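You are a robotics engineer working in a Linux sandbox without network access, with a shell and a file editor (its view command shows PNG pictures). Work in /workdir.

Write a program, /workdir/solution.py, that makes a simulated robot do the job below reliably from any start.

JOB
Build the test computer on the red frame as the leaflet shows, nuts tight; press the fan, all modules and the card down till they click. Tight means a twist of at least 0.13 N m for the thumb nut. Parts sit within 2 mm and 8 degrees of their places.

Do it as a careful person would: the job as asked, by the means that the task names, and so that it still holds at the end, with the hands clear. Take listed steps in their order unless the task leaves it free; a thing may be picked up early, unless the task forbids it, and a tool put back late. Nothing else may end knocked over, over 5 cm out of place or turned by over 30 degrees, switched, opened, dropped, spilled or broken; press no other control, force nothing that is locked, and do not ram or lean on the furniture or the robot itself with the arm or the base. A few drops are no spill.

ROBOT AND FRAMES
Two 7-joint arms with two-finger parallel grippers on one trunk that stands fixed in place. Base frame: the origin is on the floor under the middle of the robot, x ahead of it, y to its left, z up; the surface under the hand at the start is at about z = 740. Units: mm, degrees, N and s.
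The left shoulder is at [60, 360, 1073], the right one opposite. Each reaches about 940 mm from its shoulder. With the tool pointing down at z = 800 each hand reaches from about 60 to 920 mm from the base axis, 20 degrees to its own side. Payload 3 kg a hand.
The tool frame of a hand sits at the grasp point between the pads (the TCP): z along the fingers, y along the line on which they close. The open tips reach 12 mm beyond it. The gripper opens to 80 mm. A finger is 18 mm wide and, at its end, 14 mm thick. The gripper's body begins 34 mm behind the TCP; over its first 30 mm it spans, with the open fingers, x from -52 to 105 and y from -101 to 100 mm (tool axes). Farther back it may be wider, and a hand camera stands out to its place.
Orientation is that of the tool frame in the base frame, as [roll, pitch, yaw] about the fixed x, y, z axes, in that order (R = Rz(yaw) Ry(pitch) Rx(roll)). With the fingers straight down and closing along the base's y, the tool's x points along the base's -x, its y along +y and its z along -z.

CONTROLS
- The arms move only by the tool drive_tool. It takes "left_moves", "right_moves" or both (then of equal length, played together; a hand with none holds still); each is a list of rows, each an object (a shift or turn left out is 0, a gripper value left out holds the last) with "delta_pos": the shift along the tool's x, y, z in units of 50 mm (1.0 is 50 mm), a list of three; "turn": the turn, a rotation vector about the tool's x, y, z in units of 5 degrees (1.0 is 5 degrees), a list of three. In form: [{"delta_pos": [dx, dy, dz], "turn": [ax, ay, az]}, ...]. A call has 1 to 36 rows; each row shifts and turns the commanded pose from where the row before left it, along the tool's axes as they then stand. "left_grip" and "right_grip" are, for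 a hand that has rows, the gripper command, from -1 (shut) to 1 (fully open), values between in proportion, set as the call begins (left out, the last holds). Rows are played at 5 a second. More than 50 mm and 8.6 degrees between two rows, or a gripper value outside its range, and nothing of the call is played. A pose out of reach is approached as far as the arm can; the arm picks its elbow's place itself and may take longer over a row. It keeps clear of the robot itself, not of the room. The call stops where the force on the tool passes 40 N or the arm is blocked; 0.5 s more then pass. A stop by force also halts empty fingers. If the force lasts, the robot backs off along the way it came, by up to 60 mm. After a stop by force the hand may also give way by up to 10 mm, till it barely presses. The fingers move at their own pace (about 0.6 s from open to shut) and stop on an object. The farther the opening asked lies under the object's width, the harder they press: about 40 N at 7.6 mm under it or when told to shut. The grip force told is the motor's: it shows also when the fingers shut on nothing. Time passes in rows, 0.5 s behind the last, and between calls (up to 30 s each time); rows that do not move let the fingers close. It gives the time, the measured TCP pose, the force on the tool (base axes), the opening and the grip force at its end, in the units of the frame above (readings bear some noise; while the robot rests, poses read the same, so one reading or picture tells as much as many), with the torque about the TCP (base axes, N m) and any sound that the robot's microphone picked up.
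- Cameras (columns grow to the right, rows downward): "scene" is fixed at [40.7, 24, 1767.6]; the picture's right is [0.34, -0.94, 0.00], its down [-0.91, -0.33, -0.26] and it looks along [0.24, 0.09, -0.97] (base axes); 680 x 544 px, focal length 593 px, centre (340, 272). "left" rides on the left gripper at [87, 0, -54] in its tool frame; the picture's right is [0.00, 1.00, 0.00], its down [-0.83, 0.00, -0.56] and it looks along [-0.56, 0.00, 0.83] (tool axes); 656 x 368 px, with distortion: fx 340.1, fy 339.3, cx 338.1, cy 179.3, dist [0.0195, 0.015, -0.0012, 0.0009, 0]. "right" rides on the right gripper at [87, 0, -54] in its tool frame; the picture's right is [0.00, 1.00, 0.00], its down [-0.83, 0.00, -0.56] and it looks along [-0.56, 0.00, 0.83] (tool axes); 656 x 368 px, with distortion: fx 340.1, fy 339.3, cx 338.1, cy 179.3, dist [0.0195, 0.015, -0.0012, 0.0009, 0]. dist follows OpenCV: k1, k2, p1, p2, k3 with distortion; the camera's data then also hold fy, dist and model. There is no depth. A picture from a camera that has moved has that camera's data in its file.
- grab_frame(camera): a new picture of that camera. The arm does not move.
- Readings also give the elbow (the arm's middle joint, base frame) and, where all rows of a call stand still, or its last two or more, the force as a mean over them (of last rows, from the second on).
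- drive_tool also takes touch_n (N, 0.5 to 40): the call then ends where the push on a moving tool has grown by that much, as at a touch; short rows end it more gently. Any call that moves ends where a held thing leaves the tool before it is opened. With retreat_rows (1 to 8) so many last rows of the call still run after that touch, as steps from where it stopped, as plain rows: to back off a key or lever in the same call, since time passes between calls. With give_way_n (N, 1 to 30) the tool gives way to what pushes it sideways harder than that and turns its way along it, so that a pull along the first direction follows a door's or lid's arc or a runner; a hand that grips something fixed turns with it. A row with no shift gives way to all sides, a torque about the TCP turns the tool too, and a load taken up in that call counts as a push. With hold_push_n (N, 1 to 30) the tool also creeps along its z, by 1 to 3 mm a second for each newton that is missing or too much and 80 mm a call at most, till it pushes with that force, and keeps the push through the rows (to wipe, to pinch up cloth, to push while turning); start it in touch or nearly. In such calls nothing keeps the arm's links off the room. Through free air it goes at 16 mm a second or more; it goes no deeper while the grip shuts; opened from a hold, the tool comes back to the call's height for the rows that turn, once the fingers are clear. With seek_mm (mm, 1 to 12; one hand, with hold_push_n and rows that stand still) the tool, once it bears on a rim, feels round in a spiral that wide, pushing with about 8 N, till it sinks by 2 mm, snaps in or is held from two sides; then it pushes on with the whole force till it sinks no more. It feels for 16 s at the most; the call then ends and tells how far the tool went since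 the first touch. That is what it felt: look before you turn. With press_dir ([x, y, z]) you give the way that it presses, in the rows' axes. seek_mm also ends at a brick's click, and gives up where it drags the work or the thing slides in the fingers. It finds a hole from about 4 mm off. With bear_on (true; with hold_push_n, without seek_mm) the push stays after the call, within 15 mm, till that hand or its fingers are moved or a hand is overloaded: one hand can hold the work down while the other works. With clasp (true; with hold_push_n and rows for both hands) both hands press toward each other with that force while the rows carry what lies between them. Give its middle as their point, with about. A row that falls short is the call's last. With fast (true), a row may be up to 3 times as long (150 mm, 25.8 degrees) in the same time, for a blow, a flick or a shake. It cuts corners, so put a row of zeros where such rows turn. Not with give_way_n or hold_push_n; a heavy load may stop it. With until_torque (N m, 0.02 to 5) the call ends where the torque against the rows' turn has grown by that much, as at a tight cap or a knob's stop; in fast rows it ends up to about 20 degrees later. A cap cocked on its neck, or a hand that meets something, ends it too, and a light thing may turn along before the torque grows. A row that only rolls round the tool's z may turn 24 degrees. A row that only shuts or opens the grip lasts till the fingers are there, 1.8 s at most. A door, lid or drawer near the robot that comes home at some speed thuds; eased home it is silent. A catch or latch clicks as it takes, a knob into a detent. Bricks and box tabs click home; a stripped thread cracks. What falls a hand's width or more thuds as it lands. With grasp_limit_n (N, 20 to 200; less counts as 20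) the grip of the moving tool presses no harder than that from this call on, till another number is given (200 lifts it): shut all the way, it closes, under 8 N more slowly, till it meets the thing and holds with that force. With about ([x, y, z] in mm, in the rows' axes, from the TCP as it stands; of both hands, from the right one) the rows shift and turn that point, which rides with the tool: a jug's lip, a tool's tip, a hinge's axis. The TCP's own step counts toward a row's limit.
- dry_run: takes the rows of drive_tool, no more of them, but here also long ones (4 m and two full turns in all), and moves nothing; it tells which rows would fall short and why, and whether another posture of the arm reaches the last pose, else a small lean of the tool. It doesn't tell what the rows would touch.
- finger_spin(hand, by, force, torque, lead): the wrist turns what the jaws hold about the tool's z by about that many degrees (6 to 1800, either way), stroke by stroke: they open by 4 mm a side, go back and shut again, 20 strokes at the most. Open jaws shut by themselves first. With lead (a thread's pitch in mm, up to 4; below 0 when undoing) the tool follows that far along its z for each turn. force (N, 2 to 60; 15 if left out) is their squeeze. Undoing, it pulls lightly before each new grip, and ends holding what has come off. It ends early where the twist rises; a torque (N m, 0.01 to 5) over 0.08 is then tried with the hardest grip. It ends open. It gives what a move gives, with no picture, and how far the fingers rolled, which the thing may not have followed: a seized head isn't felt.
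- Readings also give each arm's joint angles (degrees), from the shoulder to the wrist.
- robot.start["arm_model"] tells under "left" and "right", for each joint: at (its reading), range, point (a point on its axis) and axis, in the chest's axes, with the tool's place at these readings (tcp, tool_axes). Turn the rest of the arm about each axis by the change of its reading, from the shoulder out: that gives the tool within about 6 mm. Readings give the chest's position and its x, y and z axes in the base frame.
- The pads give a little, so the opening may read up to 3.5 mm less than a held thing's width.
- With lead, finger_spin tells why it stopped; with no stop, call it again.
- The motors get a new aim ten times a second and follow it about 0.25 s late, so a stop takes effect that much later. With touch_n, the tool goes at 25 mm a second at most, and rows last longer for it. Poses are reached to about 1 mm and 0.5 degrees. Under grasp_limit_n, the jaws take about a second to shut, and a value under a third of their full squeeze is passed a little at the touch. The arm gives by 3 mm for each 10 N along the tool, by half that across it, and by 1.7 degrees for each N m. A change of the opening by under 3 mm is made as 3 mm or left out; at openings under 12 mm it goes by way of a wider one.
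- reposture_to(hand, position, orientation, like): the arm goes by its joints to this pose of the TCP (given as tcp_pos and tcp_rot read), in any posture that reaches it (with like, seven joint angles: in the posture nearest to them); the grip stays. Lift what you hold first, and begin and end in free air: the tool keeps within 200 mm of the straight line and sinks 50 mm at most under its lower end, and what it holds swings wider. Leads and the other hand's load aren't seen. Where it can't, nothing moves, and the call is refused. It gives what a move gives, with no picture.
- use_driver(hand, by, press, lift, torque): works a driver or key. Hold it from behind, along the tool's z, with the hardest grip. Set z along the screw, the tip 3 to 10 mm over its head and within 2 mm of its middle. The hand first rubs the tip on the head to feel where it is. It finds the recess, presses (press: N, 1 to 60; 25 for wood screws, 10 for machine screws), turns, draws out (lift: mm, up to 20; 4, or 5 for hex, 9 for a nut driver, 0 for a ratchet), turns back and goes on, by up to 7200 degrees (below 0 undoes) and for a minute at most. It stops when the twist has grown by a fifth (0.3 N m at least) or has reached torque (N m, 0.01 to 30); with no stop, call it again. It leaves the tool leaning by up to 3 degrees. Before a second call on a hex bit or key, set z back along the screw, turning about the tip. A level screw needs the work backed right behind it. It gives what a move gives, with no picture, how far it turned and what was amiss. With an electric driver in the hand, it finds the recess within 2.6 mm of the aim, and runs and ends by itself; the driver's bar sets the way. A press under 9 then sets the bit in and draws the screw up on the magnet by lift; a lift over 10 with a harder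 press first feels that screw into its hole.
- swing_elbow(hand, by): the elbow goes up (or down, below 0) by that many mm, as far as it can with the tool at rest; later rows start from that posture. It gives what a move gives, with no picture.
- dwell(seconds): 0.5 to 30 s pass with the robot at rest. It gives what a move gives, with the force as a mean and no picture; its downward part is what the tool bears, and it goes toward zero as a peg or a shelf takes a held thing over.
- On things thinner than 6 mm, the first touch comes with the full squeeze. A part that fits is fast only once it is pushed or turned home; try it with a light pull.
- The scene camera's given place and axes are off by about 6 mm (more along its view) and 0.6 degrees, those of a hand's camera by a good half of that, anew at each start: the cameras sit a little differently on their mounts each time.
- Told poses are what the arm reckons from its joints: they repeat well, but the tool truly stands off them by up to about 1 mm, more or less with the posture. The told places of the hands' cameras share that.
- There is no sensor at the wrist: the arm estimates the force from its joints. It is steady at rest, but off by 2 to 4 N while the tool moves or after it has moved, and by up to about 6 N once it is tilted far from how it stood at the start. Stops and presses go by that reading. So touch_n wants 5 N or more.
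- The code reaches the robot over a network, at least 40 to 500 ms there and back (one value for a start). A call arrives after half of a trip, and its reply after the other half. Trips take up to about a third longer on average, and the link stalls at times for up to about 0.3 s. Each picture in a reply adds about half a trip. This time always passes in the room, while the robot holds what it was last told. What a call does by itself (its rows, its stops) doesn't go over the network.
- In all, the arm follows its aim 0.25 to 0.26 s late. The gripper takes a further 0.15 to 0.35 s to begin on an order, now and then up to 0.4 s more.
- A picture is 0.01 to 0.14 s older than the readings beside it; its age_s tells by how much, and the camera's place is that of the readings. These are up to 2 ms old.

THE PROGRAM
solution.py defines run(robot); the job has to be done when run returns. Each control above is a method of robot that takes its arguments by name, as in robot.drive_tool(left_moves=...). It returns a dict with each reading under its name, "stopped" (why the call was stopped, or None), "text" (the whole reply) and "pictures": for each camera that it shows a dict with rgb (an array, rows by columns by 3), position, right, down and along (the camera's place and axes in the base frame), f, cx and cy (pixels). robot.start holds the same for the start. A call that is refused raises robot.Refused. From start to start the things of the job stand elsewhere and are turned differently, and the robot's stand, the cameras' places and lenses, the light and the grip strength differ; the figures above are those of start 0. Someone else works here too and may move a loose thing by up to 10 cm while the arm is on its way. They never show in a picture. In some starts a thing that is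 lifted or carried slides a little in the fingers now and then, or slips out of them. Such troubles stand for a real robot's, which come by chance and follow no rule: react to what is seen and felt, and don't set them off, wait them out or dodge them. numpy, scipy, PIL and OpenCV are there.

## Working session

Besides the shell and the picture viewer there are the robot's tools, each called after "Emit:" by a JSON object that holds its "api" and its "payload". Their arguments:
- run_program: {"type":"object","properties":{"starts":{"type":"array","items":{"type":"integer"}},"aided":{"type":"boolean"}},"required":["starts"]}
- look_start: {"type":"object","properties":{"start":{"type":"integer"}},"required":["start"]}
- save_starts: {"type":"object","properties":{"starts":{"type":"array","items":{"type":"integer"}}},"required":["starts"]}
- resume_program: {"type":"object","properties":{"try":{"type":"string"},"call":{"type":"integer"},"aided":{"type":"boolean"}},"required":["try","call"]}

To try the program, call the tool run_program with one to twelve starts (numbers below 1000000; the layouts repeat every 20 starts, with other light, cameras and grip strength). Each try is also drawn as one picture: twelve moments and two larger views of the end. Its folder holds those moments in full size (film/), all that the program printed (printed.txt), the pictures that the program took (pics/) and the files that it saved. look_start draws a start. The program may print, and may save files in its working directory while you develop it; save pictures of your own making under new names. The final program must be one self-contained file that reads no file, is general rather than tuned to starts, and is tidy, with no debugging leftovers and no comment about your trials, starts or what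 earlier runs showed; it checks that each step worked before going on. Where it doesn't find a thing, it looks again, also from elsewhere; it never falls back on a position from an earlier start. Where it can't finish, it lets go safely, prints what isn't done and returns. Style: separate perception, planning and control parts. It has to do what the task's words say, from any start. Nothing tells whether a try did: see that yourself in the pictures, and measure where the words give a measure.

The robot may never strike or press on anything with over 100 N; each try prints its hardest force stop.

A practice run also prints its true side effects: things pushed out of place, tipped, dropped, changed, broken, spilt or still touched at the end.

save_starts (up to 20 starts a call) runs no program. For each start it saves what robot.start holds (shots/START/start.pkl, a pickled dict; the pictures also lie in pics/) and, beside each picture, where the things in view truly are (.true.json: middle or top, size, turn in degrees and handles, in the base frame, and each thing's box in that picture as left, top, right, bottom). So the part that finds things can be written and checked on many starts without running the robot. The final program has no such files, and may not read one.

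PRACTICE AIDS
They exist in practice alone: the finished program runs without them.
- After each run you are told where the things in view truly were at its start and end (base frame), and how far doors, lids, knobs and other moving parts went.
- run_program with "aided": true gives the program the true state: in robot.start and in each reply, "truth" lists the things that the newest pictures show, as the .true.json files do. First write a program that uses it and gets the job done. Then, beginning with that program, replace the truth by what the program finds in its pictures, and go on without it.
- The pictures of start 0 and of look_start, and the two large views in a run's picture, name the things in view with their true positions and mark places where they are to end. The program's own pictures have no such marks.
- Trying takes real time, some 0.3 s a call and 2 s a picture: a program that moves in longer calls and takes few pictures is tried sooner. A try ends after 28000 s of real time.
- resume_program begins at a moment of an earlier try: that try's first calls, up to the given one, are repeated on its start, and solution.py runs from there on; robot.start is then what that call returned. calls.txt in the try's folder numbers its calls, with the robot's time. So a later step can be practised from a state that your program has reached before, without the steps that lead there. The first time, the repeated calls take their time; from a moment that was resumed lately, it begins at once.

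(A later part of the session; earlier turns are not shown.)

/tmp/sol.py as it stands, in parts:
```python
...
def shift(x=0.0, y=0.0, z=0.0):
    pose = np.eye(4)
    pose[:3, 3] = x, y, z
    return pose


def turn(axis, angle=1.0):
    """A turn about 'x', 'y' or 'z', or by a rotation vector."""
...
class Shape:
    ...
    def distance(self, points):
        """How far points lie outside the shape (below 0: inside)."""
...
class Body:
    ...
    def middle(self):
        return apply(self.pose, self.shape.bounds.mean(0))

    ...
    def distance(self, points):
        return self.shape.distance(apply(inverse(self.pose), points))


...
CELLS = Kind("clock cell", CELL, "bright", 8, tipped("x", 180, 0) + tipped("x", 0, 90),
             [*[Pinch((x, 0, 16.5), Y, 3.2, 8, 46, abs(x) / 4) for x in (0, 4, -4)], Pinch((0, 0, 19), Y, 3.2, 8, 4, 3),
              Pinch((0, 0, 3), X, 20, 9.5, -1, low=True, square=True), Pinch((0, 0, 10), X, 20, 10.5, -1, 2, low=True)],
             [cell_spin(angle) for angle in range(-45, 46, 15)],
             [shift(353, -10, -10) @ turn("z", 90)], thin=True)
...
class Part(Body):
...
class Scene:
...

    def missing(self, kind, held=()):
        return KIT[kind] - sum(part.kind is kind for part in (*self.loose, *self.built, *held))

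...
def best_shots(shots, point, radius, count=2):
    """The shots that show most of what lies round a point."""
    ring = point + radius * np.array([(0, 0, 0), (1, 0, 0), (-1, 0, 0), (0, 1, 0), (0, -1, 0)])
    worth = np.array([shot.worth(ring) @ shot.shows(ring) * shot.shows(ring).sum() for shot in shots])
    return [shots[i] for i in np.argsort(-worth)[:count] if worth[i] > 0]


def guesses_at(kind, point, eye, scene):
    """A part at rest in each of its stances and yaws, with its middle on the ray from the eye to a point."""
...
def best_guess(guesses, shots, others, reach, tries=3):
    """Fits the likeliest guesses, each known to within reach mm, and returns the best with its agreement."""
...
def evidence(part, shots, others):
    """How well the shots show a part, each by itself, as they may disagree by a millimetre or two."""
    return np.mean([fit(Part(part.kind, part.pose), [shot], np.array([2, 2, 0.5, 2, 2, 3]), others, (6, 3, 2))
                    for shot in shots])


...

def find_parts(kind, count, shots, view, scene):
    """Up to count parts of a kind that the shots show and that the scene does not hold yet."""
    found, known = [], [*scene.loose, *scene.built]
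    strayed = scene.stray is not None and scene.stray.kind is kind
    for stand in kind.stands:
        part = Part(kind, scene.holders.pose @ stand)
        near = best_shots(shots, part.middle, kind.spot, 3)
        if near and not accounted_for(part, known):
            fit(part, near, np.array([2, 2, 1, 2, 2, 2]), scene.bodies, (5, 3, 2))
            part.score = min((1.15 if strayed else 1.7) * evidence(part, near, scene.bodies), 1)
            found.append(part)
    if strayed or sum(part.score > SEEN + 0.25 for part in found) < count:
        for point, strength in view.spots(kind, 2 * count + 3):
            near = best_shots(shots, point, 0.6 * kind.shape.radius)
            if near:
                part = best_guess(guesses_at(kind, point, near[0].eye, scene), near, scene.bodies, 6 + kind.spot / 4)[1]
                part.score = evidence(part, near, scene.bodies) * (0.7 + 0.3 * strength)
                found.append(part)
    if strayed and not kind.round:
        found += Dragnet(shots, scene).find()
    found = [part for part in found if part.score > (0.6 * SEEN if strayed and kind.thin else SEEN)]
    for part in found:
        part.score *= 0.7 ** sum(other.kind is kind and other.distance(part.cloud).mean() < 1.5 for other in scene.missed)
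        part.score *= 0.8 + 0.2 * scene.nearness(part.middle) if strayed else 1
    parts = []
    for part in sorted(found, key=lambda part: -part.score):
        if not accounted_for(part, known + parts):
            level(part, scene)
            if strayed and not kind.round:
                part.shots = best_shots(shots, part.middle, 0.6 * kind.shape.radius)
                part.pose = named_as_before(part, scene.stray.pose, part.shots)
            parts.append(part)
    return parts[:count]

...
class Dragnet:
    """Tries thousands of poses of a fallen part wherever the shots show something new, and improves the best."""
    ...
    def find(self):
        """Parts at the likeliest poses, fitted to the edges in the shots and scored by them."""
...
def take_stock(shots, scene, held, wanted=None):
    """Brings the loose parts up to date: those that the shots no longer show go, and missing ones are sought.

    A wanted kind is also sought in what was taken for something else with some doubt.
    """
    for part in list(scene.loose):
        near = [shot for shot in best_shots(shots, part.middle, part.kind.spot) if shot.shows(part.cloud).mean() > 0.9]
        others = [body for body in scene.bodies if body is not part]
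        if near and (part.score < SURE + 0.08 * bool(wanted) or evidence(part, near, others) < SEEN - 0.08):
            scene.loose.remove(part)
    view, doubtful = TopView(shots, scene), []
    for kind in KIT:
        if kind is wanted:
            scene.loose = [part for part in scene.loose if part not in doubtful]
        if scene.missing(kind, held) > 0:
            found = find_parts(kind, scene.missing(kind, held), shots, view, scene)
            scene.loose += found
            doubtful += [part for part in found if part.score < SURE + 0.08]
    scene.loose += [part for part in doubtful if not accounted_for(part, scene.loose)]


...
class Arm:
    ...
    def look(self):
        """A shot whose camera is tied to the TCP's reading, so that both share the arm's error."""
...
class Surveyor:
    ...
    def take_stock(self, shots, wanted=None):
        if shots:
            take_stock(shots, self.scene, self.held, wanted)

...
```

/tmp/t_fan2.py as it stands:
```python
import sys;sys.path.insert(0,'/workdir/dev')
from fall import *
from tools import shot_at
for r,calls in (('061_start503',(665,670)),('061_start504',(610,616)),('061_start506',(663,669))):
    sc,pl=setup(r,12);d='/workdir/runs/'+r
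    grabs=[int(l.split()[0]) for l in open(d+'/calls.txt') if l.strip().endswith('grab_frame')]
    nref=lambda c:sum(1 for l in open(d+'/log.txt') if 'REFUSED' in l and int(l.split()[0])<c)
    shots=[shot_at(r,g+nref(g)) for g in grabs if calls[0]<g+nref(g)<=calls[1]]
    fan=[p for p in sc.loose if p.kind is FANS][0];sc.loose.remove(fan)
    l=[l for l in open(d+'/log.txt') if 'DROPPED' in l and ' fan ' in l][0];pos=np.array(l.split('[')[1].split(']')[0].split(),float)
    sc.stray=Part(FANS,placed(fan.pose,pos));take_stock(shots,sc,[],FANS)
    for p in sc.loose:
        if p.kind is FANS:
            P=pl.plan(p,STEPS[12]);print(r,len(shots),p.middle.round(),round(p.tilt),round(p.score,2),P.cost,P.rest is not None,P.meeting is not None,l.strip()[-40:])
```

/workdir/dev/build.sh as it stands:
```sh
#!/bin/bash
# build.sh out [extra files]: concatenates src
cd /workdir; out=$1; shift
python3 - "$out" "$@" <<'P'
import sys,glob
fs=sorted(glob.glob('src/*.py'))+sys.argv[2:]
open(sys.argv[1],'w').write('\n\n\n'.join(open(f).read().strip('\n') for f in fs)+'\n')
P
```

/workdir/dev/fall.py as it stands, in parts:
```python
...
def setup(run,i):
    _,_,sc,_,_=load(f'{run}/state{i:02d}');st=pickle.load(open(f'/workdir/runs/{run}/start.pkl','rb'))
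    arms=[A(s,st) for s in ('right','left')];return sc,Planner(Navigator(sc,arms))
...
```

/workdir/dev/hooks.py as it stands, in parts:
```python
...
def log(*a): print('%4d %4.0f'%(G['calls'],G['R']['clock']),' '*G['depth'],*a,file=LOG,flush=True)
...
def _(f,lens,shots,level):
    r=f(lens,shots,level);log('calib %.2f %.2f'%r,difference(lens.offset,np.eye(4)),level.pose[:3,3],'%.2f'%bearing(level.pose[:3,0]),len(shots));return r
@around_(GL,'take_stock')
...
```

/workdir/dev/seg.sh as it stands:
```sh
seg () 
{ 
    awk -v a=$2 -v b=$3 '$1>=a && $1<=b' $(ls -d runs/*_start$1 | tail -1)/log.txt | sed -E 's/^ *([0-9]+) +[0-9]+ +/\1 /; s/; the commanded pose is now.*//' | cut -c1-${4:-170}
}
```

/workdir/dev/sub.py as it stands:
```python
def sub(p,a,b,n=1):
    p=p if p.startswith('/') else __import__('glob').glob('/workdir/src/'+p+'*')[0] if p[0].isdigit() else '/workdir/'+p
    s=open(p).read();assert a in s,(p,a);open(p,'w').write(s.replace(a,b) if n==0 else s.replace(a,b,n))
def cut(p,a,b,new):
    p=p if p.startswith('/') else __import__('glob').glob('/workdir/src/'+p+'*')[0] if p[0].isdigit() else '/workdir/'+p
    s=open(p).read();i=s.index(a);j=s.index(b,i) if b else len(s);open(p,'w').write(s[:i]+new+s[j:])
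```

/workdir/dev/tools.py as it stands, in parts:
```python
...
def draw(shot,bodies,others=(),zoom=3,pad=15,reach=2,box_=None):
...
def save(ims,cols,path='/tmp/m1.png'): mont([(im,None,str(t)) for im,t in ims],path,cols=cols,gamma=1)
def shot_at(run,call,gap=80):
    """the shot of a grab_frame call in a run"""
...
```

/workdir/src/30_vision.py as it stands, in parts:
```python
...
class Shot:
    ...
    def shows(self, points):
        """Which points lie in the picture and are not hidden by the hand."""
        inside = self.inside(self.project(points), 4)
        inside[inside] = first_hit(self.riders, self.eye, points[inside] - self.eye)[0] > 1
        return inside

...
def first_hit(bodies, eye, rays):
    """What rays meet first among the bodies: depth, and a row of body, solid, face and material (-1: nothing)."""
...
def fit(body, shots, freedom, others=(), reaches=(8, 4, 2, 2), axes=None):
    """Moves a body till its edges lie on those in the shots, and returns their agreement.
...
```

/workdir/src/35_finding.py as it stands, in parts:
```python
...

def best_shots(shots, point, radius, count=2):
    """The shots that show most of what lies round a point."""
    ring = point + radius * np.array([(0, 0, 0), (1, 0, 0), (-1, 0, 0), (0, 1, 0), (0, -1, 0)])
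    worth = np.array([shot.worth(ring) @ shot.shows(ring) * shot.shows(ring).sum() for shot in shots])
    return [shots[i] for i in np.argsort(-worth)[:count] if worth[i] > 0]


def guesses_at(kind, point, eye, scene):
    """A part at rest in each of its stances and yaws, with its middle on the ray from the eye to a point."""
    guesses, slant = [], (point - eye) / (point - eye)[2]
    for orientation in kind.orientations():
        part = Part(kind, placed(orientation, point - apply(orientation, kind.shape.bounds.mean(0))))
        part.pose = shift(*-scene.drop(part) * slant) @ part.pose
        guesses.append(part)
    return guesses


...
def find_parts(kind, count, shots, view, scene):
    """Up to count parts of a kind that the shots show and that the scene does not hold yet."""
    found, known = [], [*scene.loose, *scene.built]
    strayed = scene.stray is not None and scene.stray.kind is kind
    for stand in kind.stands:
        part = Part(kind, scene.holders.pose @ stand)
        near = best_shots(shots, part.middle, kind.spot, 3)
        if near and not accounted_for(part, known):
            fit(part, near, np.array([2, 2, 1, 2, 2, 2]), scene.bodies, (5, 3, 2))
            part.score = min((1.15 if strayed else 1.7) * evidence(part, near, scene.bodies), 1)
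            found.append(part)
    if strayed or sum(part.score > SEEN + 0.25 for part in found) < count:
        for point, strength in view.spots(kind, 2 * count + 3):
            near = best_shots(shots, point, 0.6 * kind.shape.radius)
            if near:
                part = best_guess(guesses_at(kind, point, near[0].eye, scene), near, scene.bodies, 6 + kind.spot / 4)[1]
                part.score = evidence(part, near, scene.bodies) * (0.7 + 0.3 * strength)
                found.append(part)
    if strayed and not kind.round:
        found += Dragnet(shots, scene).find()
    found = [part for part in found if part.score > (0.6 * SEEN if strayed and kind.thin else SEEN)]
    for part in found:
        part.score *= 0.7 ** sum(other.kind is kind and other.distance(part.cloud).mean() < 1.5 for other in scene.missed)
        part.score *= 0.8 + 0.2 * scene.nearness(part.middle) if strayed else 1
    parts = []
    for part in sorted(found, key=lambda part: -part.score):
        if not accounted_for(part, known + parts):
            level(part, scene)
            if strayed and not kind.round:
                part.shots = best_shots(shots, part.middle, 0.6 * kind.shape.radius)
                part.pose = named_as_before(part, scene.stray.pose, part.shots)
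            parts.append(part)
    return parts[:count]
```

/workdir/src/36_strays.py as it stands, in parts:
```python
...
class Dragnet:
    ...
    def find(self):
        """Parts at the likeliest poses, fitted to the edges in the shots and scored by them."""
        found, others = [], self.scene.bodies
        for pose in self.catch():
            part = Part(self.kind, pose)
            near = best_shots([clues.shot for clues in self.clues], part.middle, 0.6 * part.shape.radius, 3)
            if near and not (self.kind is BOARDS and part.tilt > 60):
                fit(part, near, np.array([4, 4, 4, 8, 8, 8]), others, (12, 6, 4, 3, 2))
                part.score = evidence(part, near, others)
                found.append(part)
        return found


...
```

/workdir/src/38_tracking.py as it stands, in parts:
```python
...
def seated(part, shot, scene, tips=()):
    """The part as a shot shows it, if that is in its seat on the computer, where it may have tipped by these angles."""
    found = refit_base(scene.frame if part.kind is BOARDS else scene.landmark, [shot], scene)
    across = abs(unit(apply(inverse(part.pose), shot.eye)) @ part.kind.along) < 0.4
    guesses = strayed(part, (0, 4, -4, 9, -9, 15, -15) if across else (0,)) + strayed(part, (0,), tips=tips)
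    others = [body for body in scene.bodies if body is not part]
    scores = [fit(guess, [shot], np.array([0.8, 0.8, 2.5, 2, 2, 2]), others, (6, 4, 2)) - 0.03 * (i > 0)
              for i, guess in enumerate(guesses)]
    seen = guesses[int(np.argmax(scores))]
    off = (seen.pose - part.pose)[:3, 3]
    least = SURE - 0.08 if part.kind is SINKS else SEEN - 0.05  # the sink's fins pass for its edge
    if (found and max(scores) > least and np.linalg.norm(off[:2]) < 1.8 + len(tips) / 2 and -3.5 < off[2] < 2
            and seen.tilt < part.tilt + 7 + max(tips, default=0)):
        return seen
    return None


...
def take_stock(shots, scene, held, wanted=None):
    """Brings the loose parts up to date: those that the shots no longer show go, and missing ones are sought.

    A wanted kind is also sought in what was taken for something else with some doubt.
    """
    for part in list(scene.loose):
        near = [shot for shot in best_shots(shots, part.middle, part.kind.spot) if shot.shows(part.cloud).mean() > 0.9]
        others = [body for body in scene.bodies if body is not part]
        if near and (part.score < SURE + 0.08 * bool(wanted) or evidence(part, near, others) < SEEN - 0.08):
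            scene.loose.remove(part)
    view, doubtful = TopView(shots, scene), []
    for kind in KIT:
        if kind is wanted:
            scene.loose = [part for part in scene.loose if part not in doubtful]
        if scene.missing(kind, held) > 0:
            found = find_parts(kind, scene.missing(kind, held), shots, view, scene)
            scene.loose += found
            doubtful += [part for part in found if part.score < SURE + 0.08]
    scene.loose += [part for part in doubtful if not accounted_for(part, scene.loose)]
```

```bash
cd /workdir; sed -i "s/log('calib %.2f %.2f'%r,/log('calib',r,/" dev/hooks.py; . dev/seg.sh; f(){ seg $1 $2 $3 125 | grep -v -E "stock - \[\] +\+ +n|SEEK|base |REFUSED|bear|touch_down"; echo; }; f 602 462 560 | head -36; f 603 484 520 | head -10; f 603 785 830 | head -12;  f 605 780 820 | head -10; f 609 526 560 | head -10
```

```text
464 reloc cell 0.61 [ 0.   0.2  1.6 -0.3 -0.5 -0.3] t0 
466 reloc cell 0.57 [-0.1 -0.   0.2 -0.   0.2 -0. ] t0 
469 closed gap 1.8 [0.  0.4 0.1] F [0.5 0.3 2.8]
470 ! drive_tool ['stopped in row 5 (left hand): the held thing left the tool
470 TROUBLE Lost the clock cell is no longer in the hand
477 stock - [] + cell(465,-275 t0 s64) n 18
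477 take cell [ 465.  -275.2  758.1] t0 right cost 5.9 lean 22 open 16  
480 reloc cell 0.57 [ 1.1 -0.   0.6  0.7 -0.1 -0.1] t0 
482 reloc cell 0.52 [-0.2 -0.1 -0.2  0.  -0.1  0.1] t0 
484 closed gap 1.8 [ 0.2  0.3 -0.1] F [-0.7 -1.1 -0.5]
488 ! reposture_to ['heard: thud', 'stopped (right hand): the held thing left the tool
488 TROUBLE Lost the clock cell is no longer in the hand
493 stock - [] + cell(466,-272 t1 s71) n 18
493 take cell [ 466.1 -272.1  757.3] t1 right cost 6.2 lean 22 open 16  
496 reloc cell 0.08 [-0.  -2.9  1.1  1.  -0.  -0.5] t0 
496 TROUBLE Lost the clock cell is not where it was seen
502 stock - [] + cell(471,-255 t89 s63) n 18
508 SLIDE cell [ 471.9 -255.2  749.3] sl0 right way [ 52.2 -13.9   0. ] tool [-10.4  -0.7  19.3] lean 47 
514 slid [ 52.2 -13.5  45.7]
514 TROUBLE Lost the clock cell has been slid aside
520 stock - [] + cell(522,-267 t107 s52) n 18
525 stock - ['cell'] + cell(464,-272 t0 s26) n 18
533 stock - ['cell'] + cell(467,-272 t0 s32) n 18
538 stock - ['cell'] + cell(466,-272 t0 s52) n 18
544 stock - ['cell'] + cell(522,-267 t90 s51) n 18
548 stock - ['cell'] + cell(467,-272 t0 s41) n 18
548 take cell [ 467.8 -272.4  756.6] t0 left cost 8.2 lean 30 open 16  
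553 reloc cell 0.04 [-1.2 -1.9  1.7  0.5 -0.   0.6] t0 
553 TROUBLE Lost the clock cell is not where it was seen
559 stock - [] + cell(522,-267 t90 s49) n 18

484 closed gap 49.4 [ 0.1 -0.  -0. ] F [-0.5 -2.  -1.5]
486 ! drive_tool ['stopped in row 7 (left hand): the held thing left the tool
486 TROUBLE Lost the heat sink is no longer in the hand
491 stock - [] + sink(286,277 t1 s74) n 18
491 take sink [286.6 277.8 764.6] t1 left cost 5.2 lean 13 open 63  
495 reloc sink 0.65 [-0.1 -0.  -0.8 -0.1 -0.2 -0.1] t1 
497 reloc sink 0.49 [ 0.3 -0.  -0.4 -0.  -0.4 -0.1] t1 
499 closed gap 49.4 [-0.3  0.3 -0.1] F [-0.4 -1.4 -0.9]
509 held 0.69 [ 0.2  0.  -0.1  0.1  1.1 -0.2] [-5.5  0.  28. ]  
511 held 0.64 [ 0.1  0.  -0.  -0.   0.1 -0.1] [-5.5  0.1 28. ]  
785 held 0.80 [-0.4  0.1 -0.1  0.7 -0.5  0.1] [-0.6 -0.1 62.4] ends True 
785 examined True True True
787 ! reposture_to ['heard: thud', 'stopped (right hand): the held thing left the tool
787 TROUBLE Lost the drive is no longer in the hand
792 stock - [] + drive(476,-164 t102 s56) n 18
799 stock - ['drive'] + drive(475,-164 t90 s53) n 18
799 take drive [ 475.7 -164.4  767.6] t90 right cost 10.6 lean 29 open 80  handover
803 reloc drive 0.59 [-0.2  0.1  1.6  0.9 -2.1  0.1] t92 
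805 reloc drive 0.35 [-0.1  0.1 -0.4 -0.4  1.2  0. ] t91 
809 closed gap 69.1 [ 0.1 -0.3 -0. ] F [-0.6 -0.7 -0.3]
814 held 0.41 [-4.5  0.1  4.3 -0.1  0.9  0.3] [-35.1 -34.9  30.9]  
823 closed gap 7.0 [-0.   0.2 -0.6] F [ 2.6 -2.2 -1.4]
781 closed gap 18.7 [ 0.1 -0.1  0.2] F [1.8 1.6 2.2]
782 ! drive_tool ['stopped in row 6 (right hand): the held thing left the tool
782 TROUBLE Lost the card is no longer in the hand
789 stock - [] + card(658,-140 t77 s87) n 18
789 take card [ 658.5 -140.2  748.9] t77 right cost 25.5 lean 3 open 33 rest 
792 reloc card 0.64 [-0.   0.3 -1.7  2.1  2.1  0. ] t74 
794 reloc card 0.68 [ 0.1  0.1 -0.3  0.3  0.6  0.2] t73 
797 closed gap 18.7 [0.5 0.2 0.1] F [0.5 0.9 2.2]
802 held 0.77 [ 0.1 -0.1 -0.   0.2  0.3 -0.1] [-42.1 -32.1  26.6]  
806 take card [386.1 -51.7 754.6] t90 right cost 13.3 lean 37 open 29  handover
526 held 0.67 [-0.2 -0.2 -0.1 -0.2  0.4 -0.1] [ 0.7  0.2 39.7] ends True 
526 examined True True False
528 ! reposture_to ['heard: thud', 'stopped (left hand): the held thing left the tool
528 TROUBLE Lost the memory module is no longer in the hand
533 stock - [] + module(543,93 t82 s64) n 18
533 take module [ 661.3 -126.3  764.1] t0 left cost 6.2 lean 5 open 18  
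536 reloc module 0.74 [-0.4 -0.1  0.3  0.1  0.4 -0. ] t0 
538 reloc module 0.66 [ 0.2  0.2 -0.1 -0.2 -0.5  0.1] t0 
542 closed gap 5.2 [ 0.7  0.4 -0.2] F [-0.5  1.9  0. ]
547 held 0.45 [-0.1  0.  -0.  -0.   0.2  0.1] [ 0.7  0.  34.3] ends True 
```

```bash
cd /workdir; cat > dev/e.py <<'E'
from sub import *
sub('35','''def find_parts(kind, count, shots, view, scene):
    """Up to count parts of a kind that the shots show and that the scene does not hold yet."""''','''def find_parts(kind, count, shots, view, scene, doubted):
    """Up to count parts of a kind that the shots show and that the scene does not hold, or no longer for doubt."""''')
sub('35','''    if strayed and not kind.round:
        found += Dragnet(shots, scene).find()
''','''    if strayed and not kind.round:
        found += Dragnet(shots, scene).find()
    for guess in (guess for guess in doubted if strayed and guess.kind is kind):
        near = best_shots(shots, guess.middle, kind.spot)
        part = best_guess([guess], near, scene.bodies, 4)[1]
        part.score = 0.9 * evidence(part, near, scene.bodies)
        found.append(part)
''')
sub('35','''        part.score *= 0.7 ** sum(other.kind is kind and other.distance(part.cloud).mean() < 1.5 for other in scene.missed)
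''','''        part.score *= scene.trust(part)
''')
sub('35','''    def missing(self, kind, held=()):''','''    def trust(self, part):
        """Less than 1 for each time that a part like this one was not there at a closer look."""
        missed = [other for other in self.missed if other.kind is part.kind]
        if part.kind is CELLS:  # its empty holder passes for it from afar
            return 0.6 ** sum(np.linalg.norm(other.middle - part.middle) < 7 and abs(other.face @ part.face) > 0.9
                              for other in missed)
        return 0.7 ** sum(other.distance(part.cloud).mean() < 1.5 for other in missed)

    def missing(self, kind, held=()):''')
sub('38','''    for part in list(scene.loose):
        near = [shot''','''    doubted = []
    for part in list(scene.loose):
        near = [shot''')
sub('38','''            scene.loose.remove(part)
    view, doubtful''','''            scene.loose.remove(part)
            doubted.append(part)
    view, doubtful''')
sub('38',"find_parts(kind, scene.missing(kind, held), shots, view, scene)","find_parts(kind, scene.missing(kind, held), shots, view, scene, doubted)")
E
dev/py dev/e.py; grep -n "find_parts" dev/*.py | cut -c1-100; cat > /tmp/t_c.py <<'E'
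import sys;sys.path.insert(0,'/workdir/dev')
from fall import *
from tools import shot_at
r='062_start602';d='/workdir/runs/'+r;sc,pl=setup(r,10)
grabs=[int(l.split()[0]) for l in open(d+'/calls.txt') if l.strip().endswith('grab_frame')]
refs=[int(l.split()[0]) for l in open(d+'/log.txt') if 'REFUSED' in l]
def num(g):
    c=g
    while c-sum(x<c for x in refs)!=g or c in refs: c+=1
    return c
cell=[p for p in sc.loose if p.kind is CELLS][0];sc.loose.remove(cell);sc.missed.append(Part(CELLS,shift(1,2,0)@cell.pose))
sc.stray=Part(CELLS,shift(524,-269,749.6)@turn('x',90)@shift(z=-10));shots=[]
for a,b in ((514,520),(520,525),(525,533)):
    shots+=[shot_at(r,num(g)) for g in grabs if a<num(g)<=b];take_stock(shots,sc,[],CELLS)
    print(len(shots),[(p.middle.round(),round(p.tilt),round(p.score,2)) for p in sc.loose if p.kind is CELLS])
E
time python3 /tmp/t_c.py; dev/mk DUMP=0
```

```text
dev/e.py:2:sub('35','''def find_parts(kind, count, shots, view, scene):
dev/e.py:3:    """Up to count parts of a kind that the shots show and that the scene does not hold y
dev/e.py:35:sub('38',"find_parts(kind, scene.missing(kind, held), shots, view, scene)","find_parts(k
dev/t_find.py:6:        P=find_parts(kind,n,S,V,sc);sc.loose+=P[:n];tr=[t for t in T if NAMES.get(t[
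dev/t_plan.py:9:        for kind,n in KIT.items(): sc.loose+=find_parts(kind,n,S,V,sc)[:n]
dev/t_stray.py:5:    R=find_parts(k,2,shots,TopView(shots,scene),scene);t2=time.time();ims=[]
2 [(array([ 523., -267.,  749.]), 90, np.float64(0.68))]
4 [(array([ 523., -267.,  749.]), 90, np.float64(0.24))]
6 [(array([ 467., -274.,  757.]), 0, np.float64(0.26))]
real	0m20.460s
user	0m19.726s
sys	0m0.910s
```

```bash
cd /workdir; cat >> /tmp/t_c.py <<'E'
from tools import draw,save
c=Part(CELLS,shift(523,-267,749.6)@turn('x',90)@shift(z=-10));ims=[]
for s in shots[:4]:
    q=Part(CELLS,c.pose);sc0=fit(q,[s],np.array([2,2,.5,2,2,3]),sc.bodies,(6,3,2));ims.append((draw(s,[q],sc.bodies,zoom=(330,260),pad=25),'%.2f'%sc0))
save(ims,4)
E
sed -i 's/;take_stock(shots,sc,\[\],CELLS)//' /tmp/t_c.py; python3 /tmp/t_c.py >/dev/null; grep -n "^MATERIALS" -A18 src/20_shapes.py | cut -c1-130; grep -n "^SHINY" src/*.py
```

```text
7:MATERIALS = {
8-    "black": ((-0.25, 0.45), (-0.25, 0.3), (0.0, 0.36)),
9-    "dark": ((-0.45, 0.3), (-0.25, 0.3), (0.0, 0.41)),
10-    "grey": ((-0.12, 0.12), (-0.15, 0.15), (0.12, 0.62)),
11-    "metal": ((-0.12, 0.22), (-0.3, 0.15), (0.14, 2.0)),
12-    "steel": ((-0.12, 0.22), (-0.3, 0.15), (0.3, 2.0)),
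13-    "white": ((-0.08, 0.16), (-0.24, 0.1), (0.17, 2.0)),
14-    "lit": ((-0.08, 0.16), (-0.24, 0.1), (0.62, 2.0)),  # white that faces up
15-    "hole": ((-1.0, 1.2), (-1.5, 1.0), (0.0, 0.9)),
16-    "red": ((0.5, 2.5), (-0.5, 0.3), (0.12, 2.0)),
17-    "blue": ((-1.2, -0.12), (0.2, 1.2), (0.08, 2.0)),
18-    "green": ((-2.0, -0.25), (-0.9, -0.05), (0.08, 2.0)),
19-    "gold": ((0.0, 0.55), (-3.0, -0.6), (0.12, 2.0)),
20-    "ring": ((0.0, 0.4), (-1.2, -0.2), (0.3, 2.0)),
21-}
22-MATERIAL_NAMES = list(MATERIALS)
23-WHITE, LIT, HOLE = (MATERIAL_NAMES.index(name) for name in ("white", "lit", "hole"))
24-SHINY = [MATERIAL_NAMES.index(name) for name in ("gold", "ring")]
25-
src/20_shapes.py:24:SHINY = [MATERIAL_NAMES.index(name) for name in ("gold", "ring")]
```

View /tmp/m1.png

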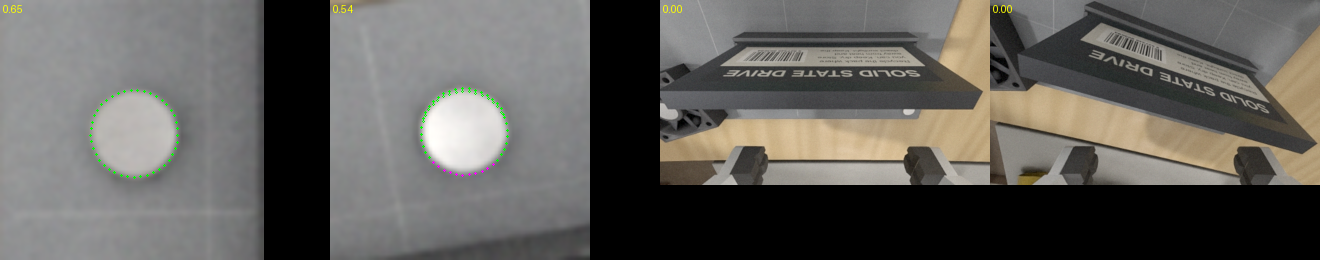

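```bash
cd /workdir; cat > dev/e.py <<'E'
from sub import *
cut('35','def best_shots(','def guesses_at(','''def best_shots(shots, point, radius, count=2, screens=()):
    """The shots that show most of what lies round a point, where no screen stands well in front of it."""
    ring, worth = point + radius * np.array([(0, 0, 0), (1, 0, 0), (-1, 0, 0), (0, 1, 0), (0, -1, 0)]), []
    for shot in shots:
        behind = (1 - first_hit(screens, shot.eye, ring - shot.eye)[0]) * np.linalg.norm(ring - shot.eye, axis=1)
        shown = shot.shows(ring) & (behind < 25)
        worth.append(shot.worth(ring) @ shown * shown.sum())
    return [shots[i] for i in np.argsort(np.negative(worth))[:count] if worth[i] > 0]


''')
sub('35','''    strayed = scene.stray is not None and scene.stray.kind is kind
''','''    strayed = scene.stray is not None and scene.stray.kind is kind
    screens = scene.bodies if strayed else ()
''')
sub('35',"near = best_shots(shots, point, 0.6 * kind.shape.radius)","near = best_shots(shots, point, 0.6 * kind.shape.radius, 2, screens)")
sub('35','''        near = best_shots(shots, guess.middle, kind.spot)
        part = best_guess([guess], near, scene.bodies, 4)[1]
        part.score = 0.9 * evidence(part, near, scene.bodies)
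        found.append(part)
''','''        near = best_shots(shots, guess.middle, kind.spot, 2, screens)
        if near:
            part = best_guess([guess], near, scene.bodies, 4)[1]
            part.score = 0.9 * evidence(part, near, scene.bodies)
            found.append(part)
''')
sub('35',"part.shots = best_shots(shots, part.middle, 0.6 * kind.shape.radius)","part.shots = best_shots(shots, part.middle, 0.6 * kind.shape.radius, 2, screens)")
sub('36',"0.6 * part.shape.radius, 3)","0.6 * part.shape.radius, 3, others)")
sub('38','''        near = [shot for shot in best_shots(shots, part.middle, part.kind.spot) if shot.shows(part.cloud).mean() > 0.9]
        others = [body for body in scene.bodies if body is not part]
''','''        others = [body for body in scene.bodies if body is not part]
        near = best_shots(shots, part.middle, part.kind.spot, 2, others)
        near = [shot for shot in near if shot.shows(part.cloud).mean() > 0.9]
''')
E
dev/py dev/e.py; sed -i 's/^    shots+=\(.*\)$/    shots+=\1;take_stock(shots,sc,[],CELLS)/; /^from tools import draw/,$d' /tmp/t_c.py; python3 /tmp/t_c.py; python3 /tmp/t_fan2.py; dev/mk DUMP=0
```

```text
2 [(array([ 523., -267.,  749.]), 90, np.float64(0.68))]
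4 [(array([ 523., -267.,  749.]), 90, np.float64(0.68))]
6 [(array([ 523., -267.,  749.]), 90, np.float64(0.68))]
061_start503 2 [427.  16. 769.] 168 0.51 10.002472876893982 False True  76. 891.] [([427, 17, 776], 153, 90.0)]
061_start506 2 [ 630. -244.  772.] 132 0.62 9.703006518575156 False True 6.  882.] [([630, -246, 772], 132, 7.0)]
```

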